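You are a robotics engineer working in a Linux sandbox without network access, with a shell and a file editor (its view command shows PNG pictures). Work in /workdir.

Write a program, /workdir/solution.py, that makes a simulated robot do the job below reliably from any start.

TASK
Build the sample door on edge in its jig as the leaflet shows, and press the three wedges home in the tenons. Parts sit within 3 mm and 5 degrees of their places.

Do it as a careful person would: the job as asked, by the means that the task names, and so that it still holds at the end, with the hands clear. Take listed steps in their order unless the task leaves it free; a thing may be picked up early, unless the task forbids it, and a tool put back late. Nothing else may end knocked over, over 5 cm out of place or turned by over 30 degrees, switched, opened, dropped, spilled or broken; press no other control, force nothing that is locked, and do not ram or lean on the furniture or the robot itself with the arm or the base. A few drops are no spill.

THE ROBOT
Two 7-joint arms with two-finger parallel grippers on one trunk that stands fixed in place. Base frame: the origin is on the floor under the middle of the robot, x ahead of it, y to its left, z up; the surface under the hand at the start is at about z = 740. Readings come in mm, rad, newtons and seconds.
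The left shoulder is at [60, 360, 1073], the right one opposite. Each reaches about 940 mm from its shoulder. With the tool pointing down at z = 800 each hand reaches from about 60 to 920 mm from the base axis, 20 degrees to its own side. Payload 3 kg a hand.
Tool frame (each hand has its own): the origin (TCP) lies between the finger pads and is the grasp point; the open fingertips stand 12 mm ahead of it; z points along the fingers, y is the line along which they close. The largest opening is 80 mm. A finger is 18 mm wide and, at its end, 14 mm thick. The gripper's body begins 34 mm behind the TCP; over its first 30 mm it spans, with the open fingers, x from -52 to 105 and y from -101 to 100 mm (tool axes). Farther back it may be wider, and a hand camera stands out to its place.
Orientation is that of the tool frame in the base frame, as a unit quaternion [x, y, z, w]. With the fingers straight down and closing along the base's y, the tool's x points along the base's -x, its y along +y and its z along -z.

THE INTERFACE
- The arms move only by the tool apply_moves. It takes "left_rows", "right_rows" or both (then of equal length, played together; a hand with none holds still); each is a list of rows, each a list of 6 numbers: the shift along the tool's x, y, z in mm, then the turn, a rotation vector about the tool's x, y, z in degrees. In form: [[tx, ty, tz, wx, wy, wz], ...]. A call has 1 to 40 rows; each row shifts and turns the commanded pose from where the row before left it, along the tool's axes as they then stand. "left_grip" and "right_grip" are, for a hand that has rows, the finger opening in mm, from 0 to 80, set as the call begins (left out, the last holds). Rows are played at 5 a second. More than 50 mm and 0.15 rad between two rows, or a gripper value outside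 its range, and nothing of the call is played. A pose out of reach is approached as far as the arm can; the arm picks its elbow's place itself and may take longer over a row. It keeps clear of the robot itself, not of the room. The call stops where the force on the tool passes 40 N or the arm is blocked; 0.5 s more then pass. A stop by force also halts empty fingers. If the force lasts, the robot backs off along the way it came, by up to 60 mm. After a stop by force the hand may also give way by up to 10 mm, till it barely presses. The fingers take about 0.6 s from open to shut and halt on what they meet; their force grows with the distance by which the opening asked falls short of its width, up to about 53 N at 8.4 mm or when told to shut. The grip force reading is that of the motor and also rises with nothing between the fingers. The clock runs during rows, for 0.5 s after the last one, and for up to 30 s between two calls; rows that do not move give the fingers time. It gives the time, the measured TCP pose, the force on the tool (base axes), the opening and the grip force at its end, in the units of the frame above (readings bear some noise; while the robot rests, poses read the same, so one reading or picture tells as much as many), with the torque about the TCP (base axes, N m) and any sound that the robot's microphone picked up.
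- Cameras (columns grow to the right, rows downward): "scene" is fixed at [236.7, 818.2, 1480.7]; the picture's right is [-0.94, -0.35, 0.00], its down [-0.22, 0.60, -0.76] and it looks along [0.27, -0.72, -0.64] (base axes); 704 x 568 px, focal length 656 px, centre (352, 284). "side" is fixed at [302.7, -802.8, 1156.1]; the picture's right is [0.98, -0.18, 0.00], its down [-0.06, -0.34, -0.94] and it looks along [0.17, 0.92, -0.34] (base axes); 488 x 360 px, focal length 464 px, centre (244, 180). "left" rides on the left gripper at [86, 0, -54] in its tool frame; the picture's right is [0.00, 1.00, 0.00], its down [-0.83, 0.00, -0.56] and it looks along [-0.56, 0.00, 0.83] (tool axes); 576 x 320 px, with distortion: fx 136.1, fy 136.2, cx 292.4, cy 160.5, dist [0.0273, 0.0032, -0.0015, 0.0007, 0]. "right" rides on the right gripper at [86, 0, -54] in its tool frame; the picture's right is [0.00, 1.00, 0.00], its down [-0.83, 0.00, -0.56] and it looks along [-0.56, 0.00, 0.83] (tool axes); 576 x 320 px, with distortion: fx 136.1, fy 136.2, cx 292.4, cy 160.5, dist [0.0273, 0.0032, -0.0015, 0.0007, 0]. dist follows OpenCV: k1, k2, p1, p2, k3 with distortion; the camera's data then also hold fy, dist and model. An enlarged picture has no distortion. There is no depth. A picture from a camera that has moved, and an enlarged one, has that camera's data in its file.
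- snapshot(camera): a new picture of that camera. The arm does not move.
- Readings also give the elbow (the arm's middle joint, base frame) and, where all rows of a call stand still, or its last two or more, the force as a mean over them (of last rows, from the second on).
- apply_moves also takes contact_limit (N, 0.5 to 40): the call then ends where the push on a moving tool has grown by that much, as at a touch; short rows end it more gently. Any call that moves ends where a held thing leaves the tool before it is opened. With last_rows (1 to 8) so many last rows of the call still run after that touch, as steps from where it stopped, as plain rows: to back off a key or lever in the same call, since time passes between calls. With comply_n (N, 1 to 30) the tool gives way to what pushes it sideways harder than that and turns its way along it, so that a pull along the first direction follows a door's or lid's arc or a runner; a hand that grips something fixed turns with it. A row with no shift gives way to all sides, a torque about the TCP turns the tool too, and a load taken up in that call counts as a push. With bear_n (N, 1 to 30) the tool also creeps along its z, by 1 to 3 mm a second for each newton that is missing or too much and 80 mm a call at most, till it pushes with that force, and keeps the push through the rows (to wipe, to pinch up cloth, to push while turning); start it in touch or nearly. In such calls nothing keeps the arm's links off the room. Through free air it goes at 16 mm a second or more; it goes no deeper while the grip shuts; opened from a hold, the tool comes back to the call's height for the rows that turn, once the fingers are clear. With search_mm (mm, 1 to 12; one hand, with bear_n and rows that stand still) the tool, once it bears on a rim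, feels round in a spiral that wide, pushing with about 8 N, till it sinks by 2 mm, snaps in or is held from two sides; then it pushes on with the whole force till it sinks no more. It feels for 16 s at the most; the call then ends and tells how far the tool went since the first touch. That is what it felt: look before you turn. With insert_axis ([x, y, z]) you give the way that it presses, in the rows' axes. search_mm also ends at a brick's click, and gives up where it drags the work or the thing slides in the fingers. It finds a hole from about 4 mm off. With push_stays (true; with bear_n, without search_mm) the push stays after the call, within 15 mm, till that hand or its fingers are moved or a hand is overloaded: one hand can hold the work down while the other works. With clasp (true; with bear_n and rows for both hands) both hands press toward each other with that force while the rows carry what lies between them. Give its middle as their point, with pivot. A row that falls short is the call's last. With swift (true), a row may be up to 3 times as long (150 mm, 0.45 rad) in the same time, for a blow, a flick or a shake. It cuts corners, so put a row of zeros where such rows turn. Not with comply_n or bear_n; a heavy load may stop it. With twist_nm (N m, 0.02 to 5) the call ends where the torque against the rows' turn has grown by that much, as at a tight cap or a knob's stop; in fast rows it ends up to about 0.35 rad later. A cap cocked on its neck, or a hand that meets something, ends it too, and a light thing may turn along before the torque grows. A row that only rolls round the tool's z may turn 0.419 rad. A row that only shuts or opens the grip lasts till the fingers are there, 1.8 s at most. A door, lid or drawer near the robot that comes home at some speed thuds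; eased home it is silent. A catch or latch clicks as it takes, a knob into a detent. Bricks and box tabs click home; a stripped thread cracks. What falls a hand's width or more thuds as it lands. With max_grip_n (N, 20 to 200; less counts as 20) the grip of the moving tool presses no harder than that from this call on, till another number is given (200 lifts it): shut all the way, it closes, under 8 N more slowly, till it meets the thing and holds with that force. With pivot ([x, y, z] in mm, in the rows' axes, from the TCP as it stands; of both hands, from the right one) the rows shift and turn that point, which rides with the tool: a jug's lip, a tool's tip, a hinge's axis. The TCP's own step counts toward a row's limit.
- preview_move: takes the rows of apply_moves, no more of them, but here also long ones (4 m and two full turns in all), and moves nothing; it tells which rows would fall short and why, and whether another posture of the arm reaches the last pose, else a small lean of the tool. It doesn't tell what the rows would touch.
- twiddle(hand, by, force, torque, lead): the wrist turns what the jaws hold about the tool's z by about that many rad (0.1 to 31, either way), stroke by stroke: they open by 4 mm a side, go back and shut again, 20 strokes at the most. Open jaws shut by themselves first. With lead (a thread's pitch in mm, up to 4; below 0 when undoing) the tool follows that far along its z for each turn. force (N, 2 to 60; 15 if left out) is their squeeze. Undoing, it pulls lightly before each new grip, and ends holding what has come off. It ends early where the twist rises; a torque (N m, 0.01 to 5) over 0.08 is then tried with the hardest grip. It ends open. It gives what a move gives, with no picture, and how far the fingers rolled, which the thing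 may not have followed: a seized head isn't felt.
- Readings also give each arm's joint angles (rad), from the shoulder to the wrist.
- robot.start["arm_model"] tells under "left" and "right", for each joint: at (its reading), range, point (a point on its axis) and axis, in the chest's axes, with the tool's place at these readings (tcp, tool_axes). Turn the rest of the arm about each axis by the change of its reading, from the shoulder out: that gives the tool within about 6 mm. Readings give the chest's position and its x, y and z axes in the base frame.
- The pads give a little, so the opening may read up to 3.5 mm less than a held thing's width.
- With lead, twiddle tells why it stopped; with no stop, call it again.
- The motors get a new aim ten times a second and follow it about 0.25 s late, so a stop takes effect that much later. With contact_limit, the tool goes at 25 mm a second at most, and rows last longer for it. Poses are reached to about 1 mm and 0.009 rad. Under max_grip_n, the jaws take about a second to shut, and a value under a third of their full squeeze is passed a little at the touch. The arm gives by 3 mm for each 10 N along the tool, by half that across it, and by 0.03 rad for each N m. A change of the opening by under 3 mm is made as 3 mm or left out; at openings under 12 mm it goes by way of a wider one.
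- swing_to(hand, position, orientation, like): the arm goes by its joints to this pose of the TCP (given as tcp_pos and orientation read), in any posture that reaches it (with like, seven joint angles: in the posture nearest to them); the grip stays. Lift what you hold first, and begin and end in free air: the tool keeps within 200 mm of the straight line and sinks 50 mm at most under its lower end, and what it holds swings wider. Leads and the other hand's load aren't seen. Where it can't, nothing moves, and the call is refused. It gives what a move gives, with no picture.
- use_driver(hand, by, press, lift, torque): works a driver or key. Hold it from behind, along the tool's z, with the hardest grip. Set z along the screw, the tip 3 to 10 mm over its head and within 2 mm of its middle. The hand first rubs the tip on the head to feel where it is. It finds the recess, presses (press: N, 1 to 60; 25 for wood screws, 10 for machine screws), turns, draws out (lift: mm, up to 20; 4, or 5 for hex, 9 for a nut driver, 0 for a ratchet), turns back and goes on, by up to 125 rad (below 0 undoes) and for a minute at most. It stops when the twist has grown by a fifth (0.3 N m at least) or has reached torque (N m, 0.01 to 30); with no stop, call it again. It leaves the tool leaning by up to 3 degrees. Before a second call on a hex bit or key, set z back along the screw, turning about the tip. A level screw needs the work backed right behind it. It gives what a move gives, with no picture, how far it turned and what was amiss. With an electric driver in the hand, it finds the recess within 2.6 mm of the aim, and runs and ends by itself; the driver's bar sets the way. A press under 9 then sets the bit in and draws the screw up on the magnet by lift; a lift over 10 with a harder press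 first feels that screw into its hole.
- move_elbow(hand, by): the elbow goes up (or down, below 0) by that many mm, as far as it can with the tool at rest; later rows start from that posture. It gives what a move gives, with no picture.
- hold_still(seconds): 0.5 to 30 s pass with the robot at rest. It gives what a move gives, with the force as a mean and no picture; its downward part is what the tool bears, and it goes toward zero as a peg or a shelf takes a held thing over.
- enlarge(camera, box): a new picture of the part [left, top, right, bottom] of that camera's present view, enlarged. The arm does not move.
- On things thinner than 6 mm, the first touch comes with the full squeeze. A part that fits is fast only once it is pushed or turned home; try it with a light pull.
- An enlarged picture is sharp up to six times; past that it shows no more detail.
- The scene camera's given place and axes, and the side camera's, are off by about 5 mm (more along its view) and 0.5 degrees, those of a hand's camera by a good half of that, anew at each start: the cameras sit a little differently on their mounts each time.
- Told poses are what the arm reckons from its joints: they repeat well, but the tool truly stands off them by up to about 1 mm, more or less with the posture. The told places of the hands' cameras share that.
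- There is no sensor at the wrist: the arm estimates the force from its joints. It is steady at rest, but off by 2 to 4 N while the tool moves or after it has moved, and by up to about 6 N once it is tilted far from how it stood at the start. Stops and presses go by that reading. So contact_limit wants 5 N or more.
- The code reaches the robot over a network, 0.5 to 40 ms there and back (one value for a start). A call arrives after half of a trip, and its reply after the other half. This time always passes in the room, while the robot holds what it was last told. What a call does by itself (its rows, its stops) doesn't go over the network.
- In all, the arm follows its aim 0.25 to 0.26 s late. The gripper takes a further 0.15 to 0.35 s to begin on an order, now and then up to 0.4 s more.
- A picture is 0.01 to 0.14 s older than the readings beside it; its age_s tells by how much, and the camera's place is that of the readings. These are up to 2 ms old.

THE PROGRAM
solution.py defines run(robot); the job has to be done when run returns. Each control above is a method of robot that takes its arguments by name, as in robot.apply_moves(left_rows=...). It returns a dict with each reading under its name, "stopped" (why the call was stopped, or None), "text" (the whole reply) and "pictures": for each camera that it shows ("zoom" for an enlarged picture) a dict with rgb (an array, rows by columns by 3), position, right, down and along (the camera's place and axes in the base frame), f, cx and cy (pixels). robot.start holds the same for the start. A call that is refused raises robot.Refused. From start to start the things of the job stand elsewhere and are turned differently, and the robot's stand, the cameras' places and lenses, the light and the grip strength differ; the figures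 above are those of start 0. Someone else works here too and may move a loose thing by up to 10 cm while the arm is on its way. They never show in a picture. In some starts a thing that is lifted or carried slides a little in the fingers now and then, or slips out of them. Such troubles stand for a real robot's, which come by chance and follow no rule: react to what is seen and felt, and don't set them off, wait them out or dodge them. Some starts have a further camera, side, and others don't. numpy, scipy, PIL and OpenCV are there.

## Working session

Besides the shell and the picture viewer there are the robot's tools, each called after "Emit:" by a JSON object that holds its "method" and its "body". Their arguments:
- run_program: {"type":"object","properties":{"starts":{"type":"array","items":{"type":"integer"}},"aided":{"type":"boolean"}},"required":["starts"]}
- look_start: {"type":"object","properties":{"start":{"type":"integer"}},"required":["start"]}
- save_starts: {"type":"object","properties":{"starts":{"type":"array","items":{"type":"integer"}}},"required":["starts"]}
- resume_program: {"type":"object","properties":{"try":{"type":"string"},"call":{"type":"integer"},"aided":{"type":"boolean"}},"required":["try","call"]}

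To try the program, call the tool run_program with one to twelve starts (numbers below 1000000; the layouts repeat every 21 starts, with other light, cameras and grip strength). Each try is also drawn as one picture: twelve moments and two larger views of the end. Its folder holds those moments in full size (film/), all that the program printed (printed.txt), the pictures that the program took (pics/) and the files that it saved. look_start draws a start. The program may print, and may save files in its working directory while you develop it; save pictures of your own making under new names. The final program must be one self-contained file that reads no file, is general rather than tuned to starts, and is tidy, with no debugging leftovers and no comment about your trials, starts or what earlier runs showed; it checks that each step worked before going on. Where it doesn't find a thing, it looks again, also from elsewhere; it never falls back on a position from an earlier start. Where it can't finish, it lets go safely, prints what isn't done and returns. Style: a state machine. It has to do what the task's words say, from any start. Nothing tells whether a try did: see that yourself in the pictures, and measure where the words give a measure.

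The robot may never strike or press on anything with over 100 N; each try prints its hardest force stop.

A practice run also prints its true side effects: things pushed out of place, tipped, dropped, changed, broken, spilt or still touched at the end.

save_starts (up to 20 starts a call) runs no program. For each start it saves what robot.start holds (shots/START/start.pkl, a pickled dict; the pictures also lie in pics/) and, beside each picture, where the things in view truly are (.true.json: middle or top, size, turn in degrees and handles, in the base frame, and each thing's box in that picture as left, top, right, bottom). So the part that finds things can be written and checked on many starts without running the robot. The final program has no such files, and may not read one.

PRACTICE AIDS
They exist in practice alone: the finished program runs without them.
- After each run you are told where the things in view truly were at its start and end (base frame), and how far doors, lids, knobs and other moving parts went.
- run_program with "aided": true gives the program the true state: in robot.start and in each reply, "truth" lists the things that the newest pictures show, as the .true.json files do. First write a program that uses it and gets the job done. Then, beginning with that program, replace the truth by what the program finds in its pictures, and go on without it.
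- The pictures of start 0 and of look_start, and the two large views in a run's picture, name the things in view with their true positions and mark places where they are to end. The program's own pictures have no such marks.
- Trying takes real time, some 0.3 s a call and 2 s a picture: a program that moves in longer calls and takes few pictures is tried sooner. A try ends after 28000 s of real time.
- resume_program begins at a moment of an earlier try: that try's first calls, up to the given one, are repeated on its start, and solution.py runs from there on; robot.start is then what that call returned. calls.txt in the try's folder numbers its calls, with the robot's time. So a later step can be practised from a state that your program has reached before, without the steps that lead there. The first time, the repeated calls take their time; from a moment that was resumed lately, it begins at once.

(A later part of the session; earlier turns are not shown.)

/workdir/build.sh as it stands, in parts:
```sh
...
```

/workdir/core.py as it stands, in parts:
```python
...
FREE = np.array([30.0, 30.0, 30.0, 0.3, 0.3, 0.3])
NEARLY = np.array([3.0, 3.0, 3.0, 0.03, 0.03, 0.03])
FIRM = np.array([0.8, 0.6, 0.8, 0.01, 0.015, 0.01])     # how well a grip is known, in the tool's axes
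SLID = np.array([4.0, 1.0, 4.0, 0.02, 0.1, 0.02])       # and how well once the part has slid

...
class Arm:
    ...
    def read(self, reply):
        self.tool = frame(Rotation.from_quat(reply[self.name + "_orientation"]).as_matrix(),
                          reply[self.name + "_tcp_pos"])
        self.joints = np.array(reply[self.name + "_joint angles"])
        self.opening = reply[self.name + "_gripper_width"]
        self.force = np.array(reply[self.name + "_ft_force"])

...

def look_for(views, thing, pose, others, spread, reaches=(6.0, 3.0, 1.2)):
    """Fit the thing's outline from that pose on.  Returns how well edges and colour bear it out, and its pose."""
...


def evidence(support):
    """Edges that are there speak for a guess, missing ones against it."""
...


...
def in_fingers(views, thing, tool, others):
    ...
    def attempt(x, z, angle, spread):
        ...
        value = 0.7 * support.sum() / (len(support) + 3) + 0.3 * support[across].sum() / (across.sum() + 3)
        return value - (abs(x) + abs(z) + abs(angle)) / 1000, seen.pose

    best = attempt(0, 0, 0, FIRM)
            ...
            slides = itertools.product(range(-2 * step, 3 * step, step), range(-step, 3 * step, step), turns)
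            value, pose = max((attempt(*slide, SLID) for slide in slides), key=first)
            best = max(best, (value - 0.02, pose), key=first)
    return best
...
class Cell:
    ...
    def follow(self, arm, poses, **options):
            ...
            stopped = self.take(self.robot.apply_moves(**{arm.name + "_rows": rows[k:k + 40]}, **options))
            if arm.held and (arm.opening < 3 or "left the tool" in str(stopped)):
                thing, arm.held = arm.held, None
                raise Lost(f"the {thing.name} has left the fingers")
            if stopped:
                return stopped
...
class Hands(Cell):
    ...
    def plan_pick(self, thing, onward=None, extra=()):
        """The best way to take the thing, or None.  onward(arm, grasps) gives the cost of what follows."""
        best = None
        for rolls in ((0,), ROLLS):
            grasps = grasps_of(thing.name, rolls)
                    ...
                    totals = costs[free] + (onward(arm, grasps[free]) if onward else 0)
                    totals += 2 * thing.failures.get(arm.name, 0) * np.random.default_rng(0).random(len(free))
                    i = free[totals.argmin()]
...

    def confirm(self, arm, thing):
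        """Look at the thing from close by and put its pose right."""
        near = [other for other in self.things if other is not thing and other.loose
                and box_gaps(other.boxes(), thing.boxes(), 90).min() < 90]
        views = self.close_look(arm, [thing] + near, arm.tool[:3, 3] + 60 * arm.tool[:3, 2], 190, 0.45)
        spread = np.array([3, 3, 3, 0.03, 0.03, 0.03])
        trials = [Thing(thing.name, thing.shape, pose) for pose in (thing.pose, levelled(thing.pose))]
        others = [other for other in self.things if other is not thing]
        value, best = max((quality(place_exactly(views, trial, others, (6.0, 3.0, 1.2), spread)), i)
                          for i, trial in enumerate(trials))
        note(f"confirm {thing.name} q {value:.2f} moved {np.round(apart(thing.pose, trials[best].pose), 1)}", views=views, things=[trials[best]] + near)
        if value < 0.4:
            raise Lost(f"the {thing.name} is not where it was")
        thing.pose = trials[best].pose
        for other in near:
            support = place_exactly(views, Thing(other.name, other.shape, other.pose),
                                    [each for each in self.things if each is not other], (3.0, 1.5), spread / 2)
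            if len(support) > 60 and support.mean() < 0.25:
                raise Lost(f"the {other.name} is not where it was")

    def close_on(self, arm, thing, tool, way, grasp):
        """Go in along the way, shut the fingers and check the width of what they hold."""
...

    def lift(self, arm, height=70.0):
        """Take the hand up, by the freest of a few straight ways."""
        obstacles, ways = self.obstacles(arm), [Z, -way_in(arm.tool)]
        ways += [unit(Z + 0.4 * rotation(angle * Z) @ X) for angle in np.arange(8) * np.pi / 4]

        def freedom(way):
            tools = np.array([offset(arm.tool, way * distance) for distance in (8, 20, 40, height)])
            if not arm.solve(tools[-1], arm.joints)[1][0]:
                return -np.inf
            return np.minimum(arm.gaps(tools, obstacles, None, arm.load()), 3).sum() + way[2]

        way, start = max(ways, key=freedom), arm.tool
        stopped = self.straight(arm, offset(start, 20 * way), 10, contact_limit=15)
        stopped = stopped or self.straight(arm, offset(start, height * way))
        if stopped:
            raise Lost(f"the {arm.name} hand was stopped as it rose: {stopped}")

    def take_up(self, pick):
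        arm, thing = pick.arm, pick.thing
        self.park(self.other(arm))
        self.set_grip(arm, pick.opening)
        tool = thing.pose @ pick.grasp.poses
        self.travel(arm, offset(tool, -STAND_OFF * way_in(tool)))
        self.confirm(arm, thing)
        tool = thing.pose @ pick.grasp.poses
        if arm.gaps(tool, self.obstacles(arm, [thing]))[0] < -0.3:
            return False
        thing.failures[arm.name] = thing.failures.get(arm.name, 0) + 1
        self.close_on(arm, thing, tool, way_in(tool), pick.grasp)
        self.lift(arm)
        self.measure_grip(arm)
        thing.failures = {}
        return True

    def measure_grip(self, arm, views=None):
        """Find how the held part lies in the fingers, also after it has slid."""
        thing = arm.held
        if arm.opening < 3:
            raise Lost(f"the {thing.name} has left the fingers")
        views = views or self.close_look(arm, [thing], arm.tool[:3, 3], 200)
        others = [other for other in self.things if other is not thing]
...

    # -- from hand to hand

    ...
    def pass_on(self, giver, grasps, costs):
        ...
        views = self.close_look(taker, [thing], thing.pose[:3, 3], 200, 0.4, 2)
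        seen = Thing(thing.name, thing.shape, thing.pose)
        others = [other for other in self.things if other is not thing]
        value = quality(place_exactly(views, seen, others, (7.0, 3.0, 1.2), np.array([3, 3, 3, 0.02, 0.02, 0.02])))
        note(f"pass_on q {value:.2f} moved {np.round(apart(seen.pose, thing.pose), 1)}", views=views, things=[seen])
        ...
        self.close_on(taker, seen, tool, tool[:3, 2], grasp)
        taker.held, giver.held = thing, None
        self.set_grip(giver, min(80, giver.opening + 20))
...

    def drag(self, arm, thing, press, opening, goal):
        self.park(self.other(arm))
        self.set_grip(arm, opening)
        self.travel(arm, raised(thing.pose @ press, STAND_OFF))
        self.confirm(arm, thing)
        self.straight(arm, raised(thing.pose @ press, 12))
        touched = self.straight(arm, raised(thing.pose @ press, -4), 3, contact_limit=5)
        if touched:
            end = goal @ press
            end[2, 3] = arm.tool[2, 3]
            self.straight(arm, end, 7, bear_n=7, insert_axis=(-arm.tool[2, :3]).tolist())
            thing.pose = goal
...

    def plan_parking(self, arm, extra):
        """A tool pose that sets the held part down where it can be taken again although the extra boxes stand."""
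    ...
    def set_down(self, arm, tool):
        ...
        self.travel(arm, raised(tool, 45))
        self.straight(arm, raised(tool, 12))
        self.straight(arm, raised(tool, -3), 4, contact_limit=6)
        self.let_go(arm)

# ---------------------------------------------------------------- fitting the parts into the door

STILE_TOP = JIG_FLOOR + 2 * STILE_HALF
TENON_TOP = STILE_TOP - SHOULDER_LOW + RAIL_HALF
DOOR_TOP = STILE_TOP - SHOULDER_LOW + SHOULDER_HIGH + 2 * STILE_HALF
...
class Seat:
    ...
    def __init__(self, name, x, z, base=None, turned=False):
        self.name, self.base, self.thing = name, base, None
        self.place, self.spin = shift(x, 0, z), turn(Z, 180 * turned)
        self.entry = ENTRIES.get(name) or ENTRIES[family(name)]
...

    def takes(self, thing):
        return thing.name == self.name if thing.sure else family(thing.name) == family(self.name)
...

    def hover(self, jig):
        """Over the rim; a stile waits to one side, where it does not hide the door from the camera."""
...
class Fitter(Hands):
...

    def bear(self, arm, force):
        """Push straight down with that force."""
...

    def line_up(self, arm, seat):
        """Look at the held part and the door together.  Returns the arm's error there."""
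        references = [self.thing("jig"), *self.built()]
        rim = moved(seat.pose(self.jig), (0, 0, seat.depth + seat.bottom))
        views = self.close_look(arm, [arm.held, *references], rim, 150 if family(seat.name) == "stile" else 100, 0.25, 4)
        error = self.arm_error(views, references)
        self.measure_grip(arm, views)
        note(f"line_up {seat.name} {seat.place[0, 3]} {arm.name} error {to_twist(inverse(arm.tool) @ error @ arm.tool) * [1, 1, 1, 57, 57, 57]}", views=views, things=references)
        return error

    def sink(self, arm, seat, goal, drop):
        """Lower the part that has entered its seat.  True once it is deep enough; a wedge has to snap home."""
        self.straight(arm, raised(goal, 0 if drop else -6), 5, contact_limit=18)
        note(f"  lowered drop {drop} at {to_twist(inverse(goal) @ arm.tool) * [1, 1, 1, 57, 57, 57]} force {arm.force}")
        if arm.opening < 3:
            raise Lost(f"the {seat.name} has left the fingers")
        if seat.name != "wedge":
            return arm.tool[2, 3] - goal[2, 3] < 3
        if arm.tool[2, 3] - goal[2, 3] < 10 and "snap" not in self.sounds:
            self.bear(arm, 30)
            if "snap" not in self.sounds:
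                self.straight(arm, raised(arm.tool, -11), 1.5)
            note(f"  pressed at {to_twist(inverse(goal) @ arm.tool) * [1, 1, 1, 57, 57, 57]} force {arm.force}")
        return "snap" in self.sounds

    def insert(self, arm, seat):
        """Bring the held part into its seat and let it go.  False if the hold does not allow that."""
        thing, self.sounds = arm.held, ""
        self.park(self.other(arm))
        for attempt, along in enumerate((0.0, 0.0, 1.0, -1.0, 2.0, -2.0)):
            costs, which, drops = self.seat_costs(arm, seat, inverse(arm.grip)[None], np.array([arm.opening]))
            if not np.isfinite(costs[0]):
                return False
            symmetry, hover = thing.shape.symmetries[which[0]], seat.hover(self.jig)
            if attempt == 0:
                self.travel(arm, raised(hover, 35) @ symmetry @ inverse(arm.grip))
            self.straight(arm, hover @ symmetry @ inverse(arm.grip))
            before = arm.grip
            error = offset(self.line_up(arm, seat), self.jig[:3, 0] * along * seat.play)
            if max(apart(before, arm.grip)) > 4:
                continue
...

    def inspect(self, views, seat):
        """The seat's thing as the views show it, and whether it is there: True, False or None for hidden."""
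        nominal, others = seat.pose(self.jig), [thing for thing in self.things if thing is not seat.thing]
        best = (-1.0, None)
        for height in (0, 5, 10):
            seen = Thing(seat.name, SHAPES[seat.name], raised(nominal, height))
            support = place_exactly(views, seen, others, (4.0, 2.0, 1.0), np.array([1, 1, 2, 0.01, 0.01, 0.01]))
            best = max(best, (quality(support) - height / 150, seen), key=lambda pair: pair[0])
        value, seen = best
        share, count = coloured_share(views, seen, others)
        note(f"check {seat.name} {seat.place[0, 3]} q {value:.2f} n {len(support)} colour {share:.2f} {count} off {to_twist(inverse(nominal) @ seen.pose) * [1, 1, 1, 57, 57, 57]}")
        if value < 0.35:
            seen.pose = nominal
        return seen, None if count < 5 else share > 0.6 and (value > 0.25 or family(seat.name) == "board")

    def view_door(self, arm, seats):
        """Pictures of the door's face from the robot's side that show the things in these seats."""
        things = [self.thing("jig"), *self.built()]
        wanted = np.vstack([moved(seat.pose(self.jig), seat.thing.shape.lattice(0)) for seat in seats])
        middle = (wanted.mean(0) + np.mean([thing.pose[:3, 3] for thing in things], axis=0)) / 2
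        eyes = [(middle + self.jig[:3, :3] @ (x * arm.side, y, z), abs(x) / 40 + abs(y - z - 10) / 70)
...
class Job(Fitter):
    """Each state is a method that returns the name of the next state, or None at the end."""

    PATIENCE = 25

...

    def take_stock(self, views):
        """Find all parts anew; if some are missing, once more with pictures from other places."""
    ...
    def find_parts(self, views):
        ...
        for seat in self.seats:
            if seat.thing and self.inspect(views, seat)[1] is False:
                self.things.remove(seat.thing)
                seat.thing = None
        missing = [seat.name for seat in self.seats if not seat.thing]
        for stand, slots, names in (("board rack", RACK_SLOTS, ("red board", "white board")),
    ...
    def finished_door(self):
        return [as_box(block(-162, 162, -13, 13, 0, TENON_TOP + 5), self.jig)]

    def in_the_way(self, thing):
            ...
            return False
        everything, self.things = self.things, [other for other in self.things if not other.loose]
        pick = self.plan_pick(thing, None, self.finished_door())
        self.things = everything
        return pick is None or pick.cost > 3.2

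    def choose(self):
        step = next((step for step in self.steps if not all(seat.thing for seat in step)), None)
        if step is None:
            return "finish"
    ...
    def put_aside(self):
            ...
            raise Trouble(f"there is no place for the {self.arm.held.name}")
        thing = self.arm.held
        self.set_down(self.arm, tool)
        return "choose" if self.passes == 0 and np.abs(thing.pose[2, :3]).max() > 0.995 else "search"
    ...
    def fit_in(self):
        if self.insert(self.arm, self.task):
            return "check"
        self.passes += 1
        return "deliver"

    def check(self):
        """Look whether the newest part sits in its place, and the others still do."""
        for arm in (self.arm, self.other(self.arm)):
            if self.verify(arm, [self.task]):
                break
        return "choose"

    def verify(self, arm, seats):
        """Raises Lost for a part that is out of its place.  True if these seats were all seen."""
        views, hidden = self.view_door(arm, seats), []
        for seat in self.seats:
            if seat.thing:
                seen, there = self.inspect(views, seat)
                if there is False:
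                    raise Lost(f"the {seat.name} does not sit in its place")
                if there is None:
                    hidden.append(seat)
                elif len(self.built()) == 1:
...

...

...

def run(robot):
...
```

View /tmp/a.png

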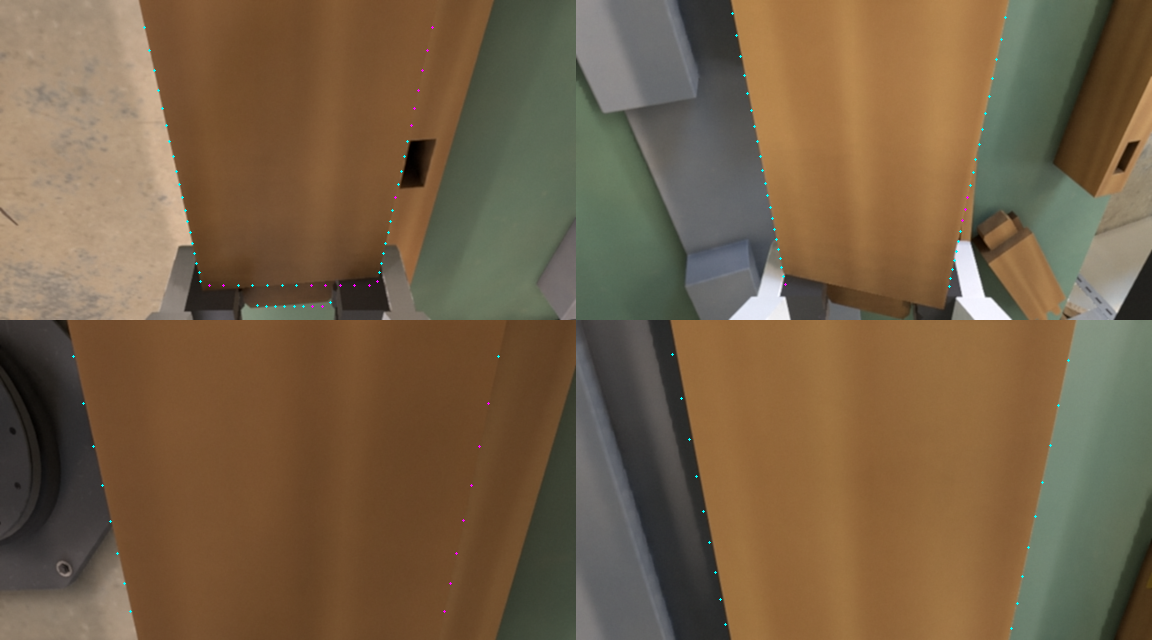

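```bash
cd /workdir && python - <<'E'
import sys; sys.path.insert(0,'/workdir/dev'); sys.dont_write_bytecode=True
from ed import *
sub(F,"""        return value - (abs(x) + abs(z) + abs(angle)) / 1000, seen.pose
""","""        return value - sum(apart(tool, seen.pose @ inverse(grip))) / 350, seen.pose
""")
sub(F,"""            value, pose = max((attempt(*slide, SLID) for slide in slides), key=first)
            best = max(best, (value - 0.02, pose), key=first)""","""            value, pose = max((attempt(*slide, SLID) for slide in slides), key=first)
            best = max(best, (value - 0.015, pose), key=first)""")
span(F,"def look_for(","def evidence(support):",'''def look_for(views, thing, poses, others, spread=NEARLY):
    """Fit the thing's outline from each of the poses on.

    Returns how well edges and colour bear out the best fit, and its pose.
    """
    def attempt(pose):
        seen = Thing(thing.name, thing.shape.outline, pose)
        value = quality(place_exactly(views, seen, others, (6.0, 3.0, 1.2), spread))
        value *= coloured_share(views, Thing(thing.name, thing.shape, seen.pose), others)[0]
        return value - apart(seen.pose, poses[0])[0] / 350, seen.pose

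    return max(map(attempt, poses), key=first)


''')
sub(H,"totals += 2 * thing.failures.get(arm.name, 0) * np.random.default_rng(0).random(len(free))",
      "totals += 1.5 * thing.failures * chance.random(len(free))")
sub(H,"""        best = None
        for rolls in""","""        best, chance = None, np.random.default_rng(thing.failures)
        for rolls in""")
span(H,"    def confirm(self, arm, thing):","    def close_on(",'''    def confirm(self, arm, thing):
        """Look at the thing from close by and put its pose right.  Asks less of one that was found here again."""
        near = [other for other in self.all_but(thing) if other.loose
                and box_gaps(other.boxes(), thing.boxes(), 90).min() < 90]
        views = self.close_look(arm, [thing] + near, arm.tool[:3, 3] + 60 * arm.tool[:3, 2], 190, 0.45)
        value, pose = look_for(views, thing, [thing.pose, levelled(thing.pose)], self.all_but(thing))
        note(f"confirm {thing.name} q {value:.2f} moved {np.round(apart(thing.pose, pose), 1)}", views=views, things=[Thing(thing.name, thing.shape, pose)] + near)
        thing.failures += 1
        if value < 0.42 - 0.06 * min(thing.failures - 1, 3):
            raise Lost(f"the {thing.name} is not where it was")
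        thing.pose = pose
        for other in near if thing.failures == 1 else ():
            share, count = coloured_share(views, other, self.all_but(other))
            note(f"  near {other.name} colour {share:.2f} {count}", quiet=share > 0.7 or count < 20)
            if count > 20 and share < 0.4:
                raise Lost(f"the {other.name} is not where it was")

''')
span(H,"    def lift(self, arm, height=70.0):","    # -- from hand to hand",'''    def lift(self, arm, height=70.0):
        """Take the hand up or back into the open, by the freest of a few straight ways."""
        start, obstacles = arm.tool, self.obstacles(arm)
        ways = [Z, -way_in(start), -start[:3, 2]] + [unit(Z + 0.4 * turn(Z, yaw)[:3, 0]) for yaw in range(0, 360, 45)]

        def freedom(option):
            way, length = option
            tools = np.array([offset(start, way * distance) for distance in (8, 20, 40, height, length)])
            if not arm.solve(tools[-1], arm.joints)[1][0]:
                return -np.inf
            gaps = arm.gaps(tools, obstacles, None, arm.load())
            return np.minimum(gaps[:4], 3).sum() + min(gaps[4], 16) / 8 + way[2] - length / 100

        way, length = max(itertools.product(ways, (height, height + 50)), key=freedom)
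        stopped = self.straight(arm, offset(start, 20 * way), 10, contact_limit=15)
        stopped = stopped or self.straight(arm, offset(start, length * way))
        if stopped:
            raise Lost(f"the {arm.name} hand was stopped as it rose: {stopped}")

    def take_up(self, pick):
        """Take a thing and lift it.  False if a closer look shows that the fingers have no room."""
        arm, thing = pick.arm, pick.thing
        tool = thing.pose @ pick.grasp.poses
        self.approach(arm, thing, offset(tool, -STAND_OFF * way_in(tool)), pick.opening)
        tool = thing.pose @ pick.grasp.poses
        if arm.gaps(tool, self.obstacles(arm, [thing]))[0] < -0.3:
            return False
        self.close_on(arm, thing, tool, way_in(tool), pick.grasp)
        self.lift(arm)
        self.measure_grip(arm)
        thing.failures = 0
        return True

    def approach(self, arm, thing, tool, opening):
        self.park(self.other(arm))
        self.set_grip(arm, opening)
        if not self.try_travel(arm, tool):
            thing.failures += 1
            raise Trouble(f"the {arm.name} hand does not get to the {thing.name}")
        self.confirm(arm, thing)

    def measure_grip(self, arm, views=None):
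        """Find how the held part lies in the fingers, also after it has slid."""
        thing = arm.held
        views = views or self.close_look(arm, [thing], arm.tool[:3, 3], 200)
        value, pose = in_fingers(views, thing, arm.tool, self.all_but(thing))
        note(f"grip {thing.name} q {value:.2f} opening {arm.opening} change {to_twist(inverse(arm.tool) @ pose @ inverse(arm.grip)) * [1, 1, 1, 57, 57, 57]}", views=views, things=[Thing(thing.name, thing.shape.outline, pose)])
        if value < 0.3:
            raise Trouble(f"the {thing.name} cannot be made out in the fingers")
        thing.pose, arm.grip = pose, inverse(arm.tool) @ pose

    def let_go(self, arm):
        """Open the fingers as far as there is room, so that nothing clings to them, and take the hand away."""
        thing, arm.held = arm.held, None
        obstacles, way = self.obstacles(arm, [thing]), way_in(arm.tool)
        tools = np.array([offset(arm.tool, -distance * way) for distance in (0, 20, 40, STAND_OFF)])
        openings = np.minimum(arm.opening + np.array([40, 30, 20, 12, 8]), 80)
        gaps = np.array([arm.gaps(tools, obstacles, opening).min() for opening in openings])
        self.set_grip(arm, openings[np.argmax(gaps > min(gaps.max() - 0.2, 2))])
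        stopped = self.straight(arm, tools[-1], 12)
        if stopped:
            raise Lost(f"the {arm.name} hand caught on its way back: {stopped}")

''')
span(H,"        seen = Thing(thing.name, thing.shape, thing.pose)\n        others = [other for other in self.things if other is not thing]\n        value = quality(place_exactly(views, seen, others, (7.0","        taker.held, giver.held = thing, None",'''        poses = [thing.pose @ shift(*slide * thing.shape.length_axis) for slide in (0, -6, 6, -12, 12)]
        value, pose = look_for(views, thing, poses, self.all_but(thing))
        note(f"pass_on q {value:.2f} moved {np.round(apart(pose, thing.pose), 1)}", views=views, things=[Thing(thing.name, thing.shape, pose)])
        if value < 0.35:
            self.measure_grip(giver)
            return
        tool = pose @ grasp.holds
        if taker.gaps(tool, giver.boxes())[0] < 1:
            thing.pose, giver.grip = pose, inverse(giver.tool) @ pose
            return
        self.close_on(taker, Thing(thing.name, thing.shape, pose), tool, tool[:3, 2], grasp)
''')
span(H,"    def drag(self, arm, thing, press, opening, goal):","    def plan_parking(",'''    def drag(self, arm, thing, press, opening, goal):
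        self.approach(arm, thing, raised(thing.pose @ press, STAND_OFF), opening)
        self.straight(arm, raised(thing.pose @ press, 12))
        if self.straight(arm, raised(thing.pose @ press, -9), 3, contact_limit=5):
            end = goal @ press
            end[2, 3] = arm.tool[2, 3]
            self.straight(arm, end, 7, bear_n=7, insert_axis=(-arm.tool[2, :3]).tolist())
            thing.pose = goal
        self.lift(arm, 50)

''')
sub(H,"""        self.straight(arm, raised(tool, 12))
        self.straight(arm, raised(tool, -3), 4, contact_limit=6)
        self.let_go(arm)
""","""        self.straight(arm, raised(tool, 12))
        self.lower(arm, 15)

    def lower(self, arm, depth):
        \"\"\"Go down until the held part touches, and let it go.\"\"\"
        self.straight(arm, raised(arm.tool, -depth), 4, contact_limit=6)
        self.let_go(arm)
""")
E
```

```text
(no output)
```

```bash
cd /workdir && python - <<'E'
import sys; sys.path.insert(0,'/workdir/dev'); sys.dont_write_bytecode=True
from ed import *
sub(C,"""            if arm.held and (arm.opening < 3 or "left the tool" in str(stopped)):
                thing, arm.held = arm.held, None
                raise Lost(f"the {thing.name} has left the fingers")
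""","""            for holder in self.arms:
                if holder.held and (holder.opening < 3 or holder is arm and "left the tool" in str(stopped)):
                    thing, holder.held = holder.held, None
                    raise Lost(f"the {thing.name} has left the fingers")
""")
sub(V,"""NEARLY = np.array([3.0, 3.0, 3.0, 0.03, 0.03, 0.03])
""","""NEARLY = np.array([3.0, 3.0, 3.0, 0.03, 0.03, 0.03])
SEATED = np.array([1.0, 1.0, 2.0, 0.01, 0.015, 0.01])
""")
sub(D,"""        self.name, self.base, self.thing = name, base, None
""","""        self.name, self.base = name, base
        self.fill(None)
""")
sub(D,"""    def takes(self, thing):""","""    def fill(self, thing):
        self.thing, self.snapped, self.checks, self.settled = thing, False, 0, False

    def takes(self, thing):""")
sub(D,"""    def hover(self, jig):""","""    def rise(self, jig, pose):
        \"\"\"How far the higher end of a thing in that pose is above its place.\"\"\"
        ends = np.outer((-1, 1), SHAPES[self.name].high * X)
        return (moved(pose, ends) - moved(self.pose(jig), ends))[:, 2].max()

    def hover(self, jig):""")
span(D,"    def bear(self, arm, force):","    def view_door(",'''    def line_up(self, arm, seat):
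        """Look at the held part and the door together.  Returns the arm's error there."""
        references, kind = [self.thing("jig"), *self.built()], family(seat.name)
        rim = moved(seat.pose(self.jig), (0, 0, seat.depth + seat.bottom))
        views = self.close_look(arm, [arm.held, *references], rim, 150 if kind == "stile" else 100, 0.25, 4)
        error = self.arm_error(views, references)
        if kind == "rail":
            views += self.close_look(arm, [arm.held], arm.tool[:3, 3], 50, 0.3, 1)
        self.measure_grip(arm, views)
        note(f"line_up {seat.name} {seat.place[0, 3]} {arm.name} error {to_twist(inverse(arm.tool) @ error @ arm.tool) * [1, 1, 1, 57, 57, 57]}", views=views, things=references)
        return error

    def snap_heard(self):
        return "snap" in self.sounds or "click" in self.sounds

    def sink(self, arm, seat, goal, drop):
        """Lower the part that has entered its seat, and press a wedge.  True if it goes deep enough."""
        self.straight(arm, raised(goal, 0 if drop else -6), 5, contact_limit=18)
        note(f"  lowered drop {drop} at {to_twist(inverse(goal) @ arm.tool) * [1, 1, 1, 57, 57, 57]} force {arm.force}")
        short = arm.tool[2, 3] - goal[2, 3]
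        if seat.name != "wedge":
            return short < 6
        if short < 10 and not self.snap_heard():
            self.follow(arm, [arm.tool] * 10, bear_n=30, insert_axis=(-arm.tool[2, :3]).tolist())
            note(f"  pressed at {to_twist(inverse(goal) @ arm.tool) * [1, 1, 1, 57, 57, 57]} force {arm.force}")
        return short < 10 or self.snap_heard()

    def insert(self, arm, seat):
        """Bring the held part into its seat and let it go.  False if the hold does not allow that."""
        thing, self.sounds = arm.held, ""
        self.park(self.other(arm))
        for attempt, along in enumerate((0.0, 0.0, 0.0, 1.0, -1.0, 2.0, -2.0)):
            costs, which, drops = self.seat_costs(arm, seat, inverse(arm.grip)[None], np.array([arm.opening]))
            if not np.isfinite(costs[0]):
                return False
            symmetry, hover = thing.shape.symmetries[which[0]], seat.hover(self.jig)
            if attempt == 0 or apart(thing.pose, hover @ symmetry)[1] > 45:
                self.travel(arm, raised(hover, 35) @ symmetry @ inverse(arm.grip))
            self.straight(arm, hover @ symmetry @ inverse(arm.grip))
            before = arm.grip
            error = offset(self.line_up(arm, seat), self.jig[:3, 0] * along * seat.play)
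            if max(apart(before, arm.grip)) > 4:
                continue
            hold = symmetry @ inverse(arm.grip)
            way = [error @ pose @ hold for pose in seat.way_in(self.jig)]
            stopped = self.follow(arm, between(arm.tool, way[0], 12, 3) + way[1:])
            note(f"  entered {attempt} {stopped} at {to_twist(inverse(way[-1] @ inverse(hold) @ inverse(symmetry)) @ arm.tool @ inverse(hold) @ inverse(symmetry)) * [1, 1, 1, 57, 57, 57]} force {arm.force}")
            if not stopped and self.sink(arm, seat, error @ seat.pose(self.jig, 0, drops[0]) @ hold, drops[0]):
                seat.fill(thing)
                seat.snapped, thing.pose, thing.loose = self.snap_heard(), seat.pose(self.jig), False
                self.let_go(arm)
                return True
            if self.straight(arm, raised(arm.tool, way[0][2, 3] - arm.tool[2, 3]), 6):
                raise Trouble(f"the {thing.name} is stuck")
        raise Trouble(f"the {thing.name} does not go in")

    def press_down(self, seat, pose):
        """Push the seat's thing, which is in that pose, down with the shut fingertips; a stile at its higher end."""
        shape, self.sounds = seat.thing.shape, ""
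        spots = moved(pose, [(x, 0, shape.high[2]) for x in ((-95, 95) if family(seat.name) == "stile" else (0,))])
        tools = np.array([frame(self.jig[:3, :3], spots[spots[:, 2].argmax()]) @ turn(Z, yaw) @ DOWN @ turn(Y, tilt)
                          @ shift(9 * np.sign(tilt), 0, -12) for yaw in range(0, 360, 90) for tilt in (0, -15, 15)])
        options = []
        for arm in self.arms:
            room = self.room_for(arm, [seat.thing])
            costs = np.where(arm.gaps(raised(tools, -4), room, 0) > 1.5, 40 * (1 + tools[:, 2, 2]), np.inf)
            options += [(cost, arm, tool, room) for cost, tool in zip(arm.reach_costs(tools, costs, room), tools)]
        cost, arm, tool, room = min(options, key=first)
        if np.isfinite(cost):
            above = raised(tool, self.jig[2, 3] + max(TENON_TOP + 55, tool[2, 3] - self.jig[2, 3] + 25) - tool[2, 3])
            way = np.array(between(raised(tool, 6), raised(tool, -seat.rise(self.jig, pose) - 14), 1.5, 1))
            self.park(self.other(arm))
            self.set_grip(arm, 0)
            self.travel(arm, above)
            if not self.straight(arm, way[0], 10):
                self.follow(arm, way[arm.gaps(way, room) > 0.5], contact_limit=36 if seat.name == "wedge" else 20)
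            note(f"  press {seat.name} {arm.name} at {to_twist(inverse(tool) @ arm.tool) * [1, 1, 1, 57, 57, 57]} force {arm.force}")
            seat.snapped |= self.snap_heard()
            self.straight(arm, above, 12)

    def inspect(self, views, seat, heights=(0,)):
        """Whether the seat's thing is there, at one of these heights over its place (None if hidden), and its pose."""
        thing, nominal, others = seat.thing, seat.pose(self.jig), self.all_but(seat.thing)
        fits = [look_for(views, thing, [raised(nominal, height)], others, SEATED) for height in heights]
        value, pose = max(fits, key=lambda pair: pair[0] - min(apart(pair[1], nominal)[0], 8) / 150)
        pose = pose if value > 0.3 else nominal
        share, count = coloured_share(views, Thing(thing.name, thing.shape, pose), others)
        note(f"{'check' if len(heights) == 1 and share > 0.7 else 'seen'} {seat.name} {seat.place[0, 3]} q {value:.2f} colour {share:.2f} {count} off {to_twist(inverse(nominal) @ pose) * [1, 1, 1, 57, 57, 57]}")
        return None if count < 5 else bool(share > 0.45), pose

''')
sub(D,"""    def view_door(self, arm, seats):
        \"\"\"Pictures of the door's face from the robot's side that show the things in these seats.\"\"\"
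        things = [self.thing("jig"), *self.built()]
        wanted = np.vstack([moved(seat.pose(self.jig), seat.thing.shape.lattice(0)) for seat in seats])
""","""    def view_door(self, arm, seat):
        \"\"\"Pictures of the door's face from the robot's side that show the thing in this seat.\"\"\"
        things = [self.thing("jig"), *self.built()]
        wanted = moved(seat.pose(self.jig), seat.thing.shape.lattice(0))
""")

span(J,"    PATIENCE = 25","    def take_stock(",'''    PATIENCE, STAMINA = 12, 70      # troubles and states allowed for one part

    def __init__(self, robot):
        super().__init__(robot)
        self.state, self.calibrated = "start", False
        self.arm, self.task, self.open = self.arms[0], None, []     # the arm at work, its plan, the seats it works for
        self.passes = 0                                             # detours since the held part was taken up

    def run(self):
        reached, troubles, states = 0, 0, 0
        while self.state != "finish":
            note(f"== {self.state}", job=self)
            try:
                self.state = getattr(self, self.state)()
            except Exception as trouble:
                print(f"Trouble in state {self.state}: {trouble}")
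                note(f"TROUBLE {trouble}", trouble=trouble)
                self.state, troubles = "recover", troubles + 1
            states += 1
            if len(self.built()) > reached:
                reached, troubles, states = len(self.built()), 0, 0
            if troubles >= self.PATIENCE or states >= self.STAMINA:
                self.state = "finish"
        self.finish()

    def start(self):
        views = self.first_look() + self.survey(STATIONS[0])
        self.calibrate(views)
        self.calibrated = True
        self.take_stock(views)
        return "choose"

    def search(self):
        views = self.survey(STATIONS[0])
        fit(views, self.things[:len(FIXTURES)], station_priors(views), self.things, (4.0, 1.2))
        self.take_stock(views)
        return "choose"

''')
sub(J,"""            if seat.thing and self.inspect(views, seat)[1] is False:
                self.things.remove(seat.thing)
                seat.thing = None
""","""            if seat.thing and self.inspect(views, seat)[0] is False:
                self.things.remove(seat.thing)
                seat.fill(None)
""")
sub(J,"""        return [as_box(block(-162, 162, -13, 13, 0, TENON_TOP + 5), self.jig)]""","""        return [as_box(block(-165, 165, -18, 18, 0, TENON_TOP + 10), self.jig)]""")
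sub(J,"""        everything, self.things = self.things, [other for other in self.things if not other.loose]
        pick = self.plan_pick(thing, None, self.finished_door())
        self.things = everything
        return pick is None or pick.cost > 3.2
""","""        everything = self.things
        self.things = [other for other in everything if not other.loose or other.shape.colour != "wood"]
        pick = self.plan_pick(thing, None, self.finished_door())
        self.things = everything
        return pick is None or pick.cost > 2.7
""")
sub(J,"""        step = next((step for step in self.steps if not all(seat.thing for seat in step)), None)
""","""        self.task = next((seat for seat in self.seats if seat.thing and not seat.settled), None)
        if self.task:
            return "check"
        step = next((step for step in self.steps if not all(seat.thing for seat in step)), None)
""")
sub(J,"""        thing = self.arm.held
        self.set_down(self.arm, tool)""","""        thing = self.arm.held
        self.set_down(self.arm, tool)""")
span(J,"    def check(self):","def run(robot):",'''    def check(self):
        """Look whether the newest part sits in its place, and the others still do."""
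        seat, there = self.task, None
        seat.checks += 1
        for arm in (self.arm, self.other(self.arm)):
            if there is None:
                views = self.view_door(arm, seat)
                there, pose = self.inspect(views, seat, np.arange(0, seat.depth, 4))
        gone = [other.name for other in self.seats if other.thing and other is not seat
                and self.inspect(views, other)[0] is False] + [seat.name] * (there is False)
        if gone and seat.checks < 3:
            raise Lost(f"the {gone[0]} does not sit in its place")
        rise = seat.rise(self.jig, pose)
        if (rise > 2.5 or seat.name == "wedge" and not seat.snapped) and seat.checks < 4:
            self.task = seat, pose
            return "press"
        seat.settled = True
        if rise > 4.5 and family(seat.name) != "board":
            seat.thing.pose, seat.thing.loose = pose, True
            seat.fill(None)
        elif len(self.built()) == 1:
            seat.thing.pose = pose
        return "choose"

    def press(self):
        self.press_down(*self.task)
        return "choose"

    def get_clear(self, arm):
        if arm.gaps(arm.tool, self.obstacles(arm), None, arm.load())[0] < 15:
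            self.lift(arm, 50)

    def recover(self):
        """Carry on with a part that is still in a hand; else take stock again."""
        holder = next((arm for arm in self.arms if arm.held), None)
        self.passes += 2
        if holder and self.passes > 9:
            self.lower(holder, 300)
        for arm in sorted(self.arms, key=lambda arm: arm is holder):
            self.get_clear(arm)
        if not (holder and holder.held):
            return "search" if self.calibrated else "start"
        self.arm = holder
        if self.passes < 7:
            self.measure_grip(holder)
        return "deliver" if self.open and self.passes < 5 else "put_aside"

    def empty_hand(self, arm):
        if arm.held:
            tool = self.plan_parking(arm, [])
            if tool is None or not self.try_travel(arm, raised(tool, 45)):
                note("no parking")
            self.lower(arm, 300)

    def finish(self):
        for action, arm in itertools.product((self.get_clear, self.empty_hand, self.park), self.arms):
            try:
                action(arm)
            except (Trouble, self.robot.Refused) as trouble:
                print(f"Trouble at the end: {trouble}")
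        undone = [seat.name for seat in self.seats if not seat.settled]
        print("Not done: " + ", ".join(undone) if undone else "The door is built and wedged.")


''')
span(J,"    def empty_hand(self, arm):","    def finish(self):",'''    def empty_hand(self, arm):
        if arm.held:
            tool = self.plan_parking(arm, [])
            if tool is not None:
                self.try_travel(arm, raised(tool, 45))
            self.lower(arm, 300)

''')
sub(J,"Each state is a method that returns the name of the next state, or None at the end.","Each state is a method that returns the name of the next state.")
sub('/workdir/dev/hook.py',"class Halt(Exception): pass","class Halt(BaseException): pass")
sub('/workdir/dev/hook.py',"def note(text,views=None,things=(),job=None,quiet=False):\n","def note(text,views=None,things=(),job=None,quiet=False,trouble=None):\n    if trouble is not None and not isinstance(trouble,core.Trouble): text+='\\n'+traceback.format_exc()\n")
sub('/workdir/dev/hook.py',"job.sounds=''; job.troubles=[]","job.sounds=''")
sub('/workdir/dev/hook.py',"    for t in job.things: t.shape=core.SHAPES[t.name]\n","    for t in job.things: t.shape=core.SHAPES[t.name]\n")
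E
./build.sh && python -c "import core" && grep -n "let_go\|others = \[" src/*.py; cat dev/t9.py dev/t7.py
```

```text
src/50_finding.py:256:        others = [thing for thing in known if box_gaps(thing.boxes(), moved_boxes(guess, shape.boxes)).min() < 60]
src/70_hands.py:49:        others = [other.boxes() for other in others if other is not thing]
src/70_hands.py:136:    def let_go(self, arm):
src/70_hands.py:375:        self.let_go(arm)
src/80_door.py:168:                self.let_go(arm)
exec(open('dev/dv.py').read())
sys.path.insert(0,'.'); from core import *
for n in map(int,sys.argv[1:]):
    d=pickle.load(open(f'data/d{n}.pkl','rb')); c=d['cell']
    for t in c.things: t.shape=SHAPES[t.name]
    c.things+=[Thing('red board',SHAPES['red board'],c.thing('board rack').pose@p) for p in RACK_SLOTS]+[Thing('wedge',SHAPES['wedge'],c.thing('wedge stand').pose@p) for p in WEDGE_SLOTS]
    print(n,end=': '); t0=time.time()
    for th in c.things[5:10]:
        for rolls in ((0,),(-18,-12,-6,6,12,18)):
            g=grasps_of(th.name,rolls); out=[]; ob=c.room([th])
            c0,op=free_grasps(th.pose,g,ob); best=np.inf
            for arm in c.arms:
                co=arm.reach_costs(th.pose@g.poses,c0,np.vstack([ob,arm.base_box()]))
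                i=co.argmin(); tl=th.pose@g.poses[i]; best=min(best,co[i])
                out.append('%s%.1f/%d/%d/%d'%(arm.name[0],co[i],np.degrees(np.arccos(-tl[2,2])),op[i]-g.widths[i],round(apart(g.poses[i],g.holds[i])[1])) if np.isfinite(co[i]) else '-')
            if best<2: break
        if len(rolls)>1: print(th.name,th.pose[:2,3].round(),*out,end=' | ')
    print(round(time.time()-t0,1))
exec(open('dev/dv.py').read())
sys.path.insert(0,'.'); from core import *
for n in map(int,sys.argv[1:]):
    c,first,views=data(n); t0=time.time(); V=first+views
    for t in c.things: t.shape=SHAPES[t.name]
    lf=c.thing('leaflet'); lf.pose=find_leaflet(first,c.bench)[0]
    pri={t:(t.pose.copy(),np.array([6,6,2,.002,.002,.02])) for t in c.things}
    pri.update({a.camera:(np.eye(4),MOUNT_ERROR) for a in c.arms}); pri.update(station_priors(V))
    fit(V,c.things,pri,c.things,(9,4,1.5))
    c.bench=c.thing('jig').pose@inverse(FIXTURES['jig'])
    h=Hull(V,'wood',moved(c.bench,WORK_AREA),c.things); print(n,end=':')
    T=truth(n); found=[]
    for names in [('hinge stile','lock stile')]*2+[('lock rail','end rail')]*3:
        th,v=pick_out(h,names,c.things)
        if th is None: print('  none'); continue
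        c.things.append(th); found.append(th); h.explain([th],[th])
        tt=min(T,key=lambda t:np.linalg.norm(t['centre']-th.pose[:3,3]))
        print('  ',th.name,round(v,2),'err',np.linalg.norm(tt['centre']-th.pose[:3,3]).round(1),'' if tt['name']==th.name else '!!'+tt['name'],end=';')
    print(round(time.time()-t0,1));pickle.dump(dict(cell=c,first=first,views=views),open(f'data/d{n}.pkl','wb'))
```

```bash
cd /workdir && python - <<'E'
import sys; sys.path.insert(0,'/workdir/dev'); sys.dont_write_bytecode=True
from ed import *
span(D,"    def inspect(self, views, seat, heights=(0,)):","    def view_door(",'''    def inspect(self, views, seat):
        """Whether the seat's thing is there (None if it is hidden), and its pose.  A new one may sit high."""
        thing, nominal, others = seat.thing, seat.pose(self.jig), self.all_but(seat.thing)
        value, pose = 1.0, nominal
        if not seat.settled:
            fits = [look_for(views, thing, [raised(nominal, height)], others, SEATED)
                    for height in np.arange(0, seat.depth, 4)]
            value, pose = max(fits, key=lambda pair: pair[0] - min(apart(pair[1], nominal)[0], 8) / 150)
            pose = pose if value > 0.25 else nominal
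        share, count = coloured_share(views, Thing(thing.name, thing.shape, pose), others)
        note(f"{'check' if seat.settled and share > 0.7 else 'seen'} {seat.name} {seat.place[0, 3]} q {value:.2f} colour {share:.2f} {count} off {to_twist(inverse(nominal) @ pose) * [1, 1, 1, 57, 57, 57]}")
        return None if count < 5 else bool(share > 0.45 and value > 0.25), pose

''')
sub(J,"self.inspect(views, seat, np.arange(0, seat.depth, 4))","self.inspect(views, seat)")
sub(D,"""                seat.fill(thing)
                seat.snapped, thing.pose, thing.loose = self.snap_heard(), seat.pose(self.jig), False
                self.let_go(arm)
""","""                self.enter(seat, thing)
                self.let_go(arm)
""")
sub(D,"""    def sink(self, arm, seat, goal, drop):""","""    def enter(self, seat, thing):
        \"\"\"Take the thing to be in its seat until a look shows otherwise.\"\"\"
        seat.fill(thing)
        seat.snapped, thing.pose, thing.loose = self.snap_heard(), seat.pose(self.jig), False

    def sink(self, arm, seat, goal, drop):""")
sub(J,"""        if self.insert(self.arm, self.task):
            return "check"
""","""        seat, thing = self.task, self.arm.held
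        try:
            if self.insert(self.arm, seat):
                return "check"
        except Lost:
            if not self.arm.held and apart(thing.pose, seat.pose(self.jig))[0] < seat.depth + 30:
                self.enter(seat, thing)
            raise
""")
E
./build.sh; cat > dev/fake.py <<'E'
# kinematic fake: python dev/fake.py [-v] [-d prob] [-s seed] N...
import sys,time,pickle,traceback,getopt
sys.path.insert(0,'/workdir'); sys.dont_write_bytecode=True
import numpy as np, core
from core import *
np.set_printoptions(precision=1,suppress=True,linewidth=200)
opts,args=getopt.getopt(sys.argv[1:],'vd:s:m:'); opts=dict(opts)
VERB='-v' in opts; DROP=float(opts.get('-d',0)); SEED=int(opts.get('-s',0)); MOVE=float(opts.get('-m',0))
LOG=[]
def note(t,quiet=False,trouble=None,job=None,**k):
    if trouble is not None and not isinstance(trouble,Trouble): t+=traceback.format_exc()
    if job is not None: job.trace.append(job.state)
    if not quiet: LOG.append(t)
    if VERB and not quiet and not t.startswith(('check','seen','grip','confirm','line_up','  ','==','view','meet','pass_on')): print(t)
core.note=note; core.print=lambda *a: None
core.look_for=lambda views,thing,poses,*a,**k:(0.8 if poses[0][2,3]<(thing.pose[2,3]+2) else 0.1,poses[0])
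core.in_fingers=lambda views,thing,*a:(0.8,thing.pose)
core.coloured_share=lambda *a:(1.0,50)
core.fit=lambda *a,**k:None
core.groove_darkness=lambda views,rail,side: 0.6 if rail.truth=='lock rail' or side==rail.groove else 0
class Robot:
    class Refused(Exception): pass
    def __init__(s,start): s.start=start; s.calls=0; s.width=None; s.t=0
    def reply(s,stopped=None):
        r={'stopped':stopped,'heard':'snap'}
        for a in s.job.arms:
            t,q,o=s.st[a.name]; n=a.name
            r.update({n+'_orientation':Rotation.from_matrix(t[:3,:3]).as_quat(),n+'_tcp_pos':t[:3,3],n+'_joint angles':q,n+'_gripper_width':o,n+'_ft_force':np.zeros(3)})
        return r
    def move_elbow(s,hand,by):
        a=next(a for a in s.job.arms if a.name==hand); s.st[hand][1]=a.postures(a.tool)[0][0]; return s.reply()
    def apply_moves(s,**k):
        s.calls+=1; stopped=None
        for a in s.job.arms:
            rows=k.get(a.name+'_rows')
            if not rows: continue
            assert len(rows)<=40
            t,q,o=s.st[a.name]
            for r in rows:
                if np.linalg.norm(r[:3])>50 or np.linalg.norm(r[3:])>8.59: raise s.Refused('row too long')
                t=t@from_twist(np.r_[r[:3],np.radians(r[3:])]); qq,ok=a.solve(t,q,8); q=qq[0]
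            qq,ok=a.solve(t,q,12)
            if not ok[0]: t=a.forward(qq)[0][0]
            g=k.get(a.name+'_grip')
            if g is not None: o=g if g>0 or s.width is None else s.width
            s.st[a.name]=[t,qq[0],o]; s.t+=len(rows)/5+.5
            if k.get('contact_limit')==5: stopped='touch'
        return s.reply(stopped)
class Fake(Job):
    def shoot(s,*a,**k): return [None]
    def arm_error(s,*a): return np.eye(4)
    def start(s): return 'choose'
    def search(s): s.survey(STATIONS[0]); return 'choose'
    def close_on(s,arm,thing,tool,way,grasp):
        s.robot.width=min(w for _,w,_ in SITES[family(thing.name)] if abs(w-grasp.widths)<6); super().close_on(arm,thing,tool,way,grasp); s.robot.width=None
    def identify(s,h):
        super().identify(h); h.held.groove=1
    def scatter(s,thing,at,spread):
        for i in range(500):
            face=FLAT[s.rng.integers(2 if family(thing.name) in('board','wedge') else 4)][0] if family(thing.name)!='stile' else turn(X,90*s.rng.integers(4))
            face=raised(face,-moved(face,thing.shape.corners)[:,2].min())
            p=shift(*(at[:2]+s.rng.uniform(-1,1,2)*(spread+i/5)),s.bench[2,3])@turn(Z,s.rng.uniform(0,360))@face
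            ob=s.room([thing])
            if box_gaps(thing.boxes(raised(p,2)),ob).min()>0 and s.on_bench(p[:3,3],15): break
        thing.pose=p; thing.sure=family(thing.name)!='rail'; note(f'SCATTER {thing.name} at {moved(inverse(s.bench),p[:3,3])}'); s.drops+=1
    def deliver(s):
        if s.rng.random()<DROP:
            th,s.arm.held=s.arm.held,None; s.scatter(th,th.pose[:3,3]+s.rng.random()*(s.bench[:3,3]-th.pose[:3,3]),40); raise Lost('slipped')
        return super().deliver()
    def set_down(s,arm,tool):
        th=arm.held; super().set_down(arm,tool); th.pose=raised(th.pose,3)
        if np.abs(th.pose[2,:3]).max()<.995: s.scatter(th,th.pose[:3,3],10)
for n in map(int,args):
    c=pickle.load(open(f'/workdir/data/d{n}.pkl','rb'))['cell']
    r=Robot(pickle.load(open(f'/workdir/shots/{n}/start.pkl','rb'))); j=Fake(r); r.job=j; r.st={a.name:[a.rest,a.rest_joints,80] for a in j.arms}; j.take(r.reply())
    j.bench=c.bench; j.things=[Thing(t.name,SHAPES[t.name],t.pose) for t in c.things]; j.trace=[]; j.rng=np.random.default_rng(n+100*SEED); j.drops=0; j.calibrated=True
    j.things+=[Thing(('white' if i in(2,3) else 'red')+' board',SHAPES['red board'],j.thing('board rack').pose@p) for i,p in enumerate(RACK_SLOTS)]+[Thing('wedge',SHAPES['wedge'],j.thing('wedge stand').pose@p) for p in WEDGE_SLOTS]
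    rails=[t for t in j.things if family(t.name)=='rail']
    for i,t in enumerate(j.rng.permutation(rails)): t.truth='end rail' if i else 'lock rail'; t.groove=j.rng.choice([-1,1])
    for t in j.things[5:]: t.loose=True
    if MOVE:
        for t in j.rng.permutation(j.things[5:10])[:int(MOVE)]: j.scatter(t,t.pose[:3,3],70)
    LOG.clear(); t0=time.time(); j.run()
    undone=[s.name for s in j.seats if not s.settled]
    print(n,'OK' if not undone else f'FAIL {undone[0]}',f'calls {r.calls} cpu {time.time()-t0:.0f} drops {j.drops}',{k:j.trace.count(k) for k in('slide','put_aside','search','recover')},'passes',sum(l.startswith('pass_on') for l in LOG),'worst',max(float(l.split('cost ')[1].split()[0]) for l in LOG if l.startswith('fetch')),sorted(set(l[8:] for l in LOG if l.startswith('TROUBLE'))),flush=True)
E
(OMP_NUM_THREADS=1 timeout 570 python dev/fake.py 0 1 2 3 > /tmp/f0.txt 2>&1 & OMP_NUM_THREADS=1 timeout 570 python dev/fake.py 4 5 6 7 > /tmp/f1.txt 2>&1; wait; cat /tmp/f0.txt /tmp/f1.txt | cut -c1-400)
```

```text
0 FAIL hinge stile calls 122 cpu 26 drops 0 {'slide': 1, 'put_aside': 0, 'search': 11, 'recover': 11} passes 0 worst 0.0 ['\'NoneType\' object has no attribute \'station\'Traceback (most recent call last):\n  File "/workdir/core.py", line 2089, in run\n    self.state = getattr(self, self.state)()\n                 ~~~~~~~~~~~~~~~~~~~~~~~~~^^\n  File "/workdir/core.py", line 2294, in check\n    vie
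1 FAIL hinge stile calls 139 cpu 28 drops 0 {'slide': 0, 'put_aside': 2, 'search': 11, 'recover': 11} passes 0 worst 0.7 ['\'NoneType\' object has no attribute \'station\'Traceback (most recent call last):\n  File "/workdir/core.py", line 2089, in run\n    self.state = getattr(self, self.state)()\n                 ~~~~~~~~~~~~~~~~~~~~~~~~~^^\n  File "/workdir/core.py", line 2294, in check\n    vie
2 FAIL hinge stile calls 146 cpu 31 drops 0 {'slide': 1, 'put_aside': 2, 'search': 11, 'recover': 11} passes 0 worst 3.3 ['\'NoneType\' object has no attribute \'station\'Traceback (most recent call last):\n  File "/workdir/core.py", line 2089, in run\n    self.state = getattr(self, self.state)()\n                 ~~~~~~~~~~~~~~~~~~~~~~~~~^^\n  File "/workdir/core.py", line 2294, in check\n    vie
3 FAIL hinge stile calls 134 cpu 28 drops 0 {'slide': 1, 'put_aside': 1, 'search': 11, 'recover': 11} passes 0 worst 2.9 ['\'NoneType\' object has no attribute \'station\'Traceback (most recent call last):\n  File "/workdir/core.py", line 2089, in run\n    self.state = getattr(self, self.state)()\n                 ~~~~~~~~~~~~~~~~~~~~~~~~~^^\n  File "/workdir/core.py", line 2294, in check\n    vie
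Traceback (most recent call last):
  File "/workdir/dev/fake.py", line 85, in <module>
    print(n,'OK' if not undone else f'FAIL {undone[0]}',f'calls {r.calls} cpu {time.time()-t0:.0f} drops {j.drops}',{k:j.trace.count(k) for k in('slide','put_aside','search','recover')},'passes',sum(l.startswith('pass_on') for l in LOG),'worst',max(float(l.split('cost ')[1].split()[0]) for l in LOG if l.startswith('fetch')),sorted(set(l[8:] for l in LOG if l.startswith('TROUBLE'))),flush=True)
                                                                                                                                                                                                                                                     ~~~^^^^^^^^^^^^^^^^^^^^^^^^^^^^^^^^^^^^^^^^^^^^^^^^^^^^^^^^^^^^^^^^^^^^^^^^^^^^^
ValueError: max() iterable argument is empty
```

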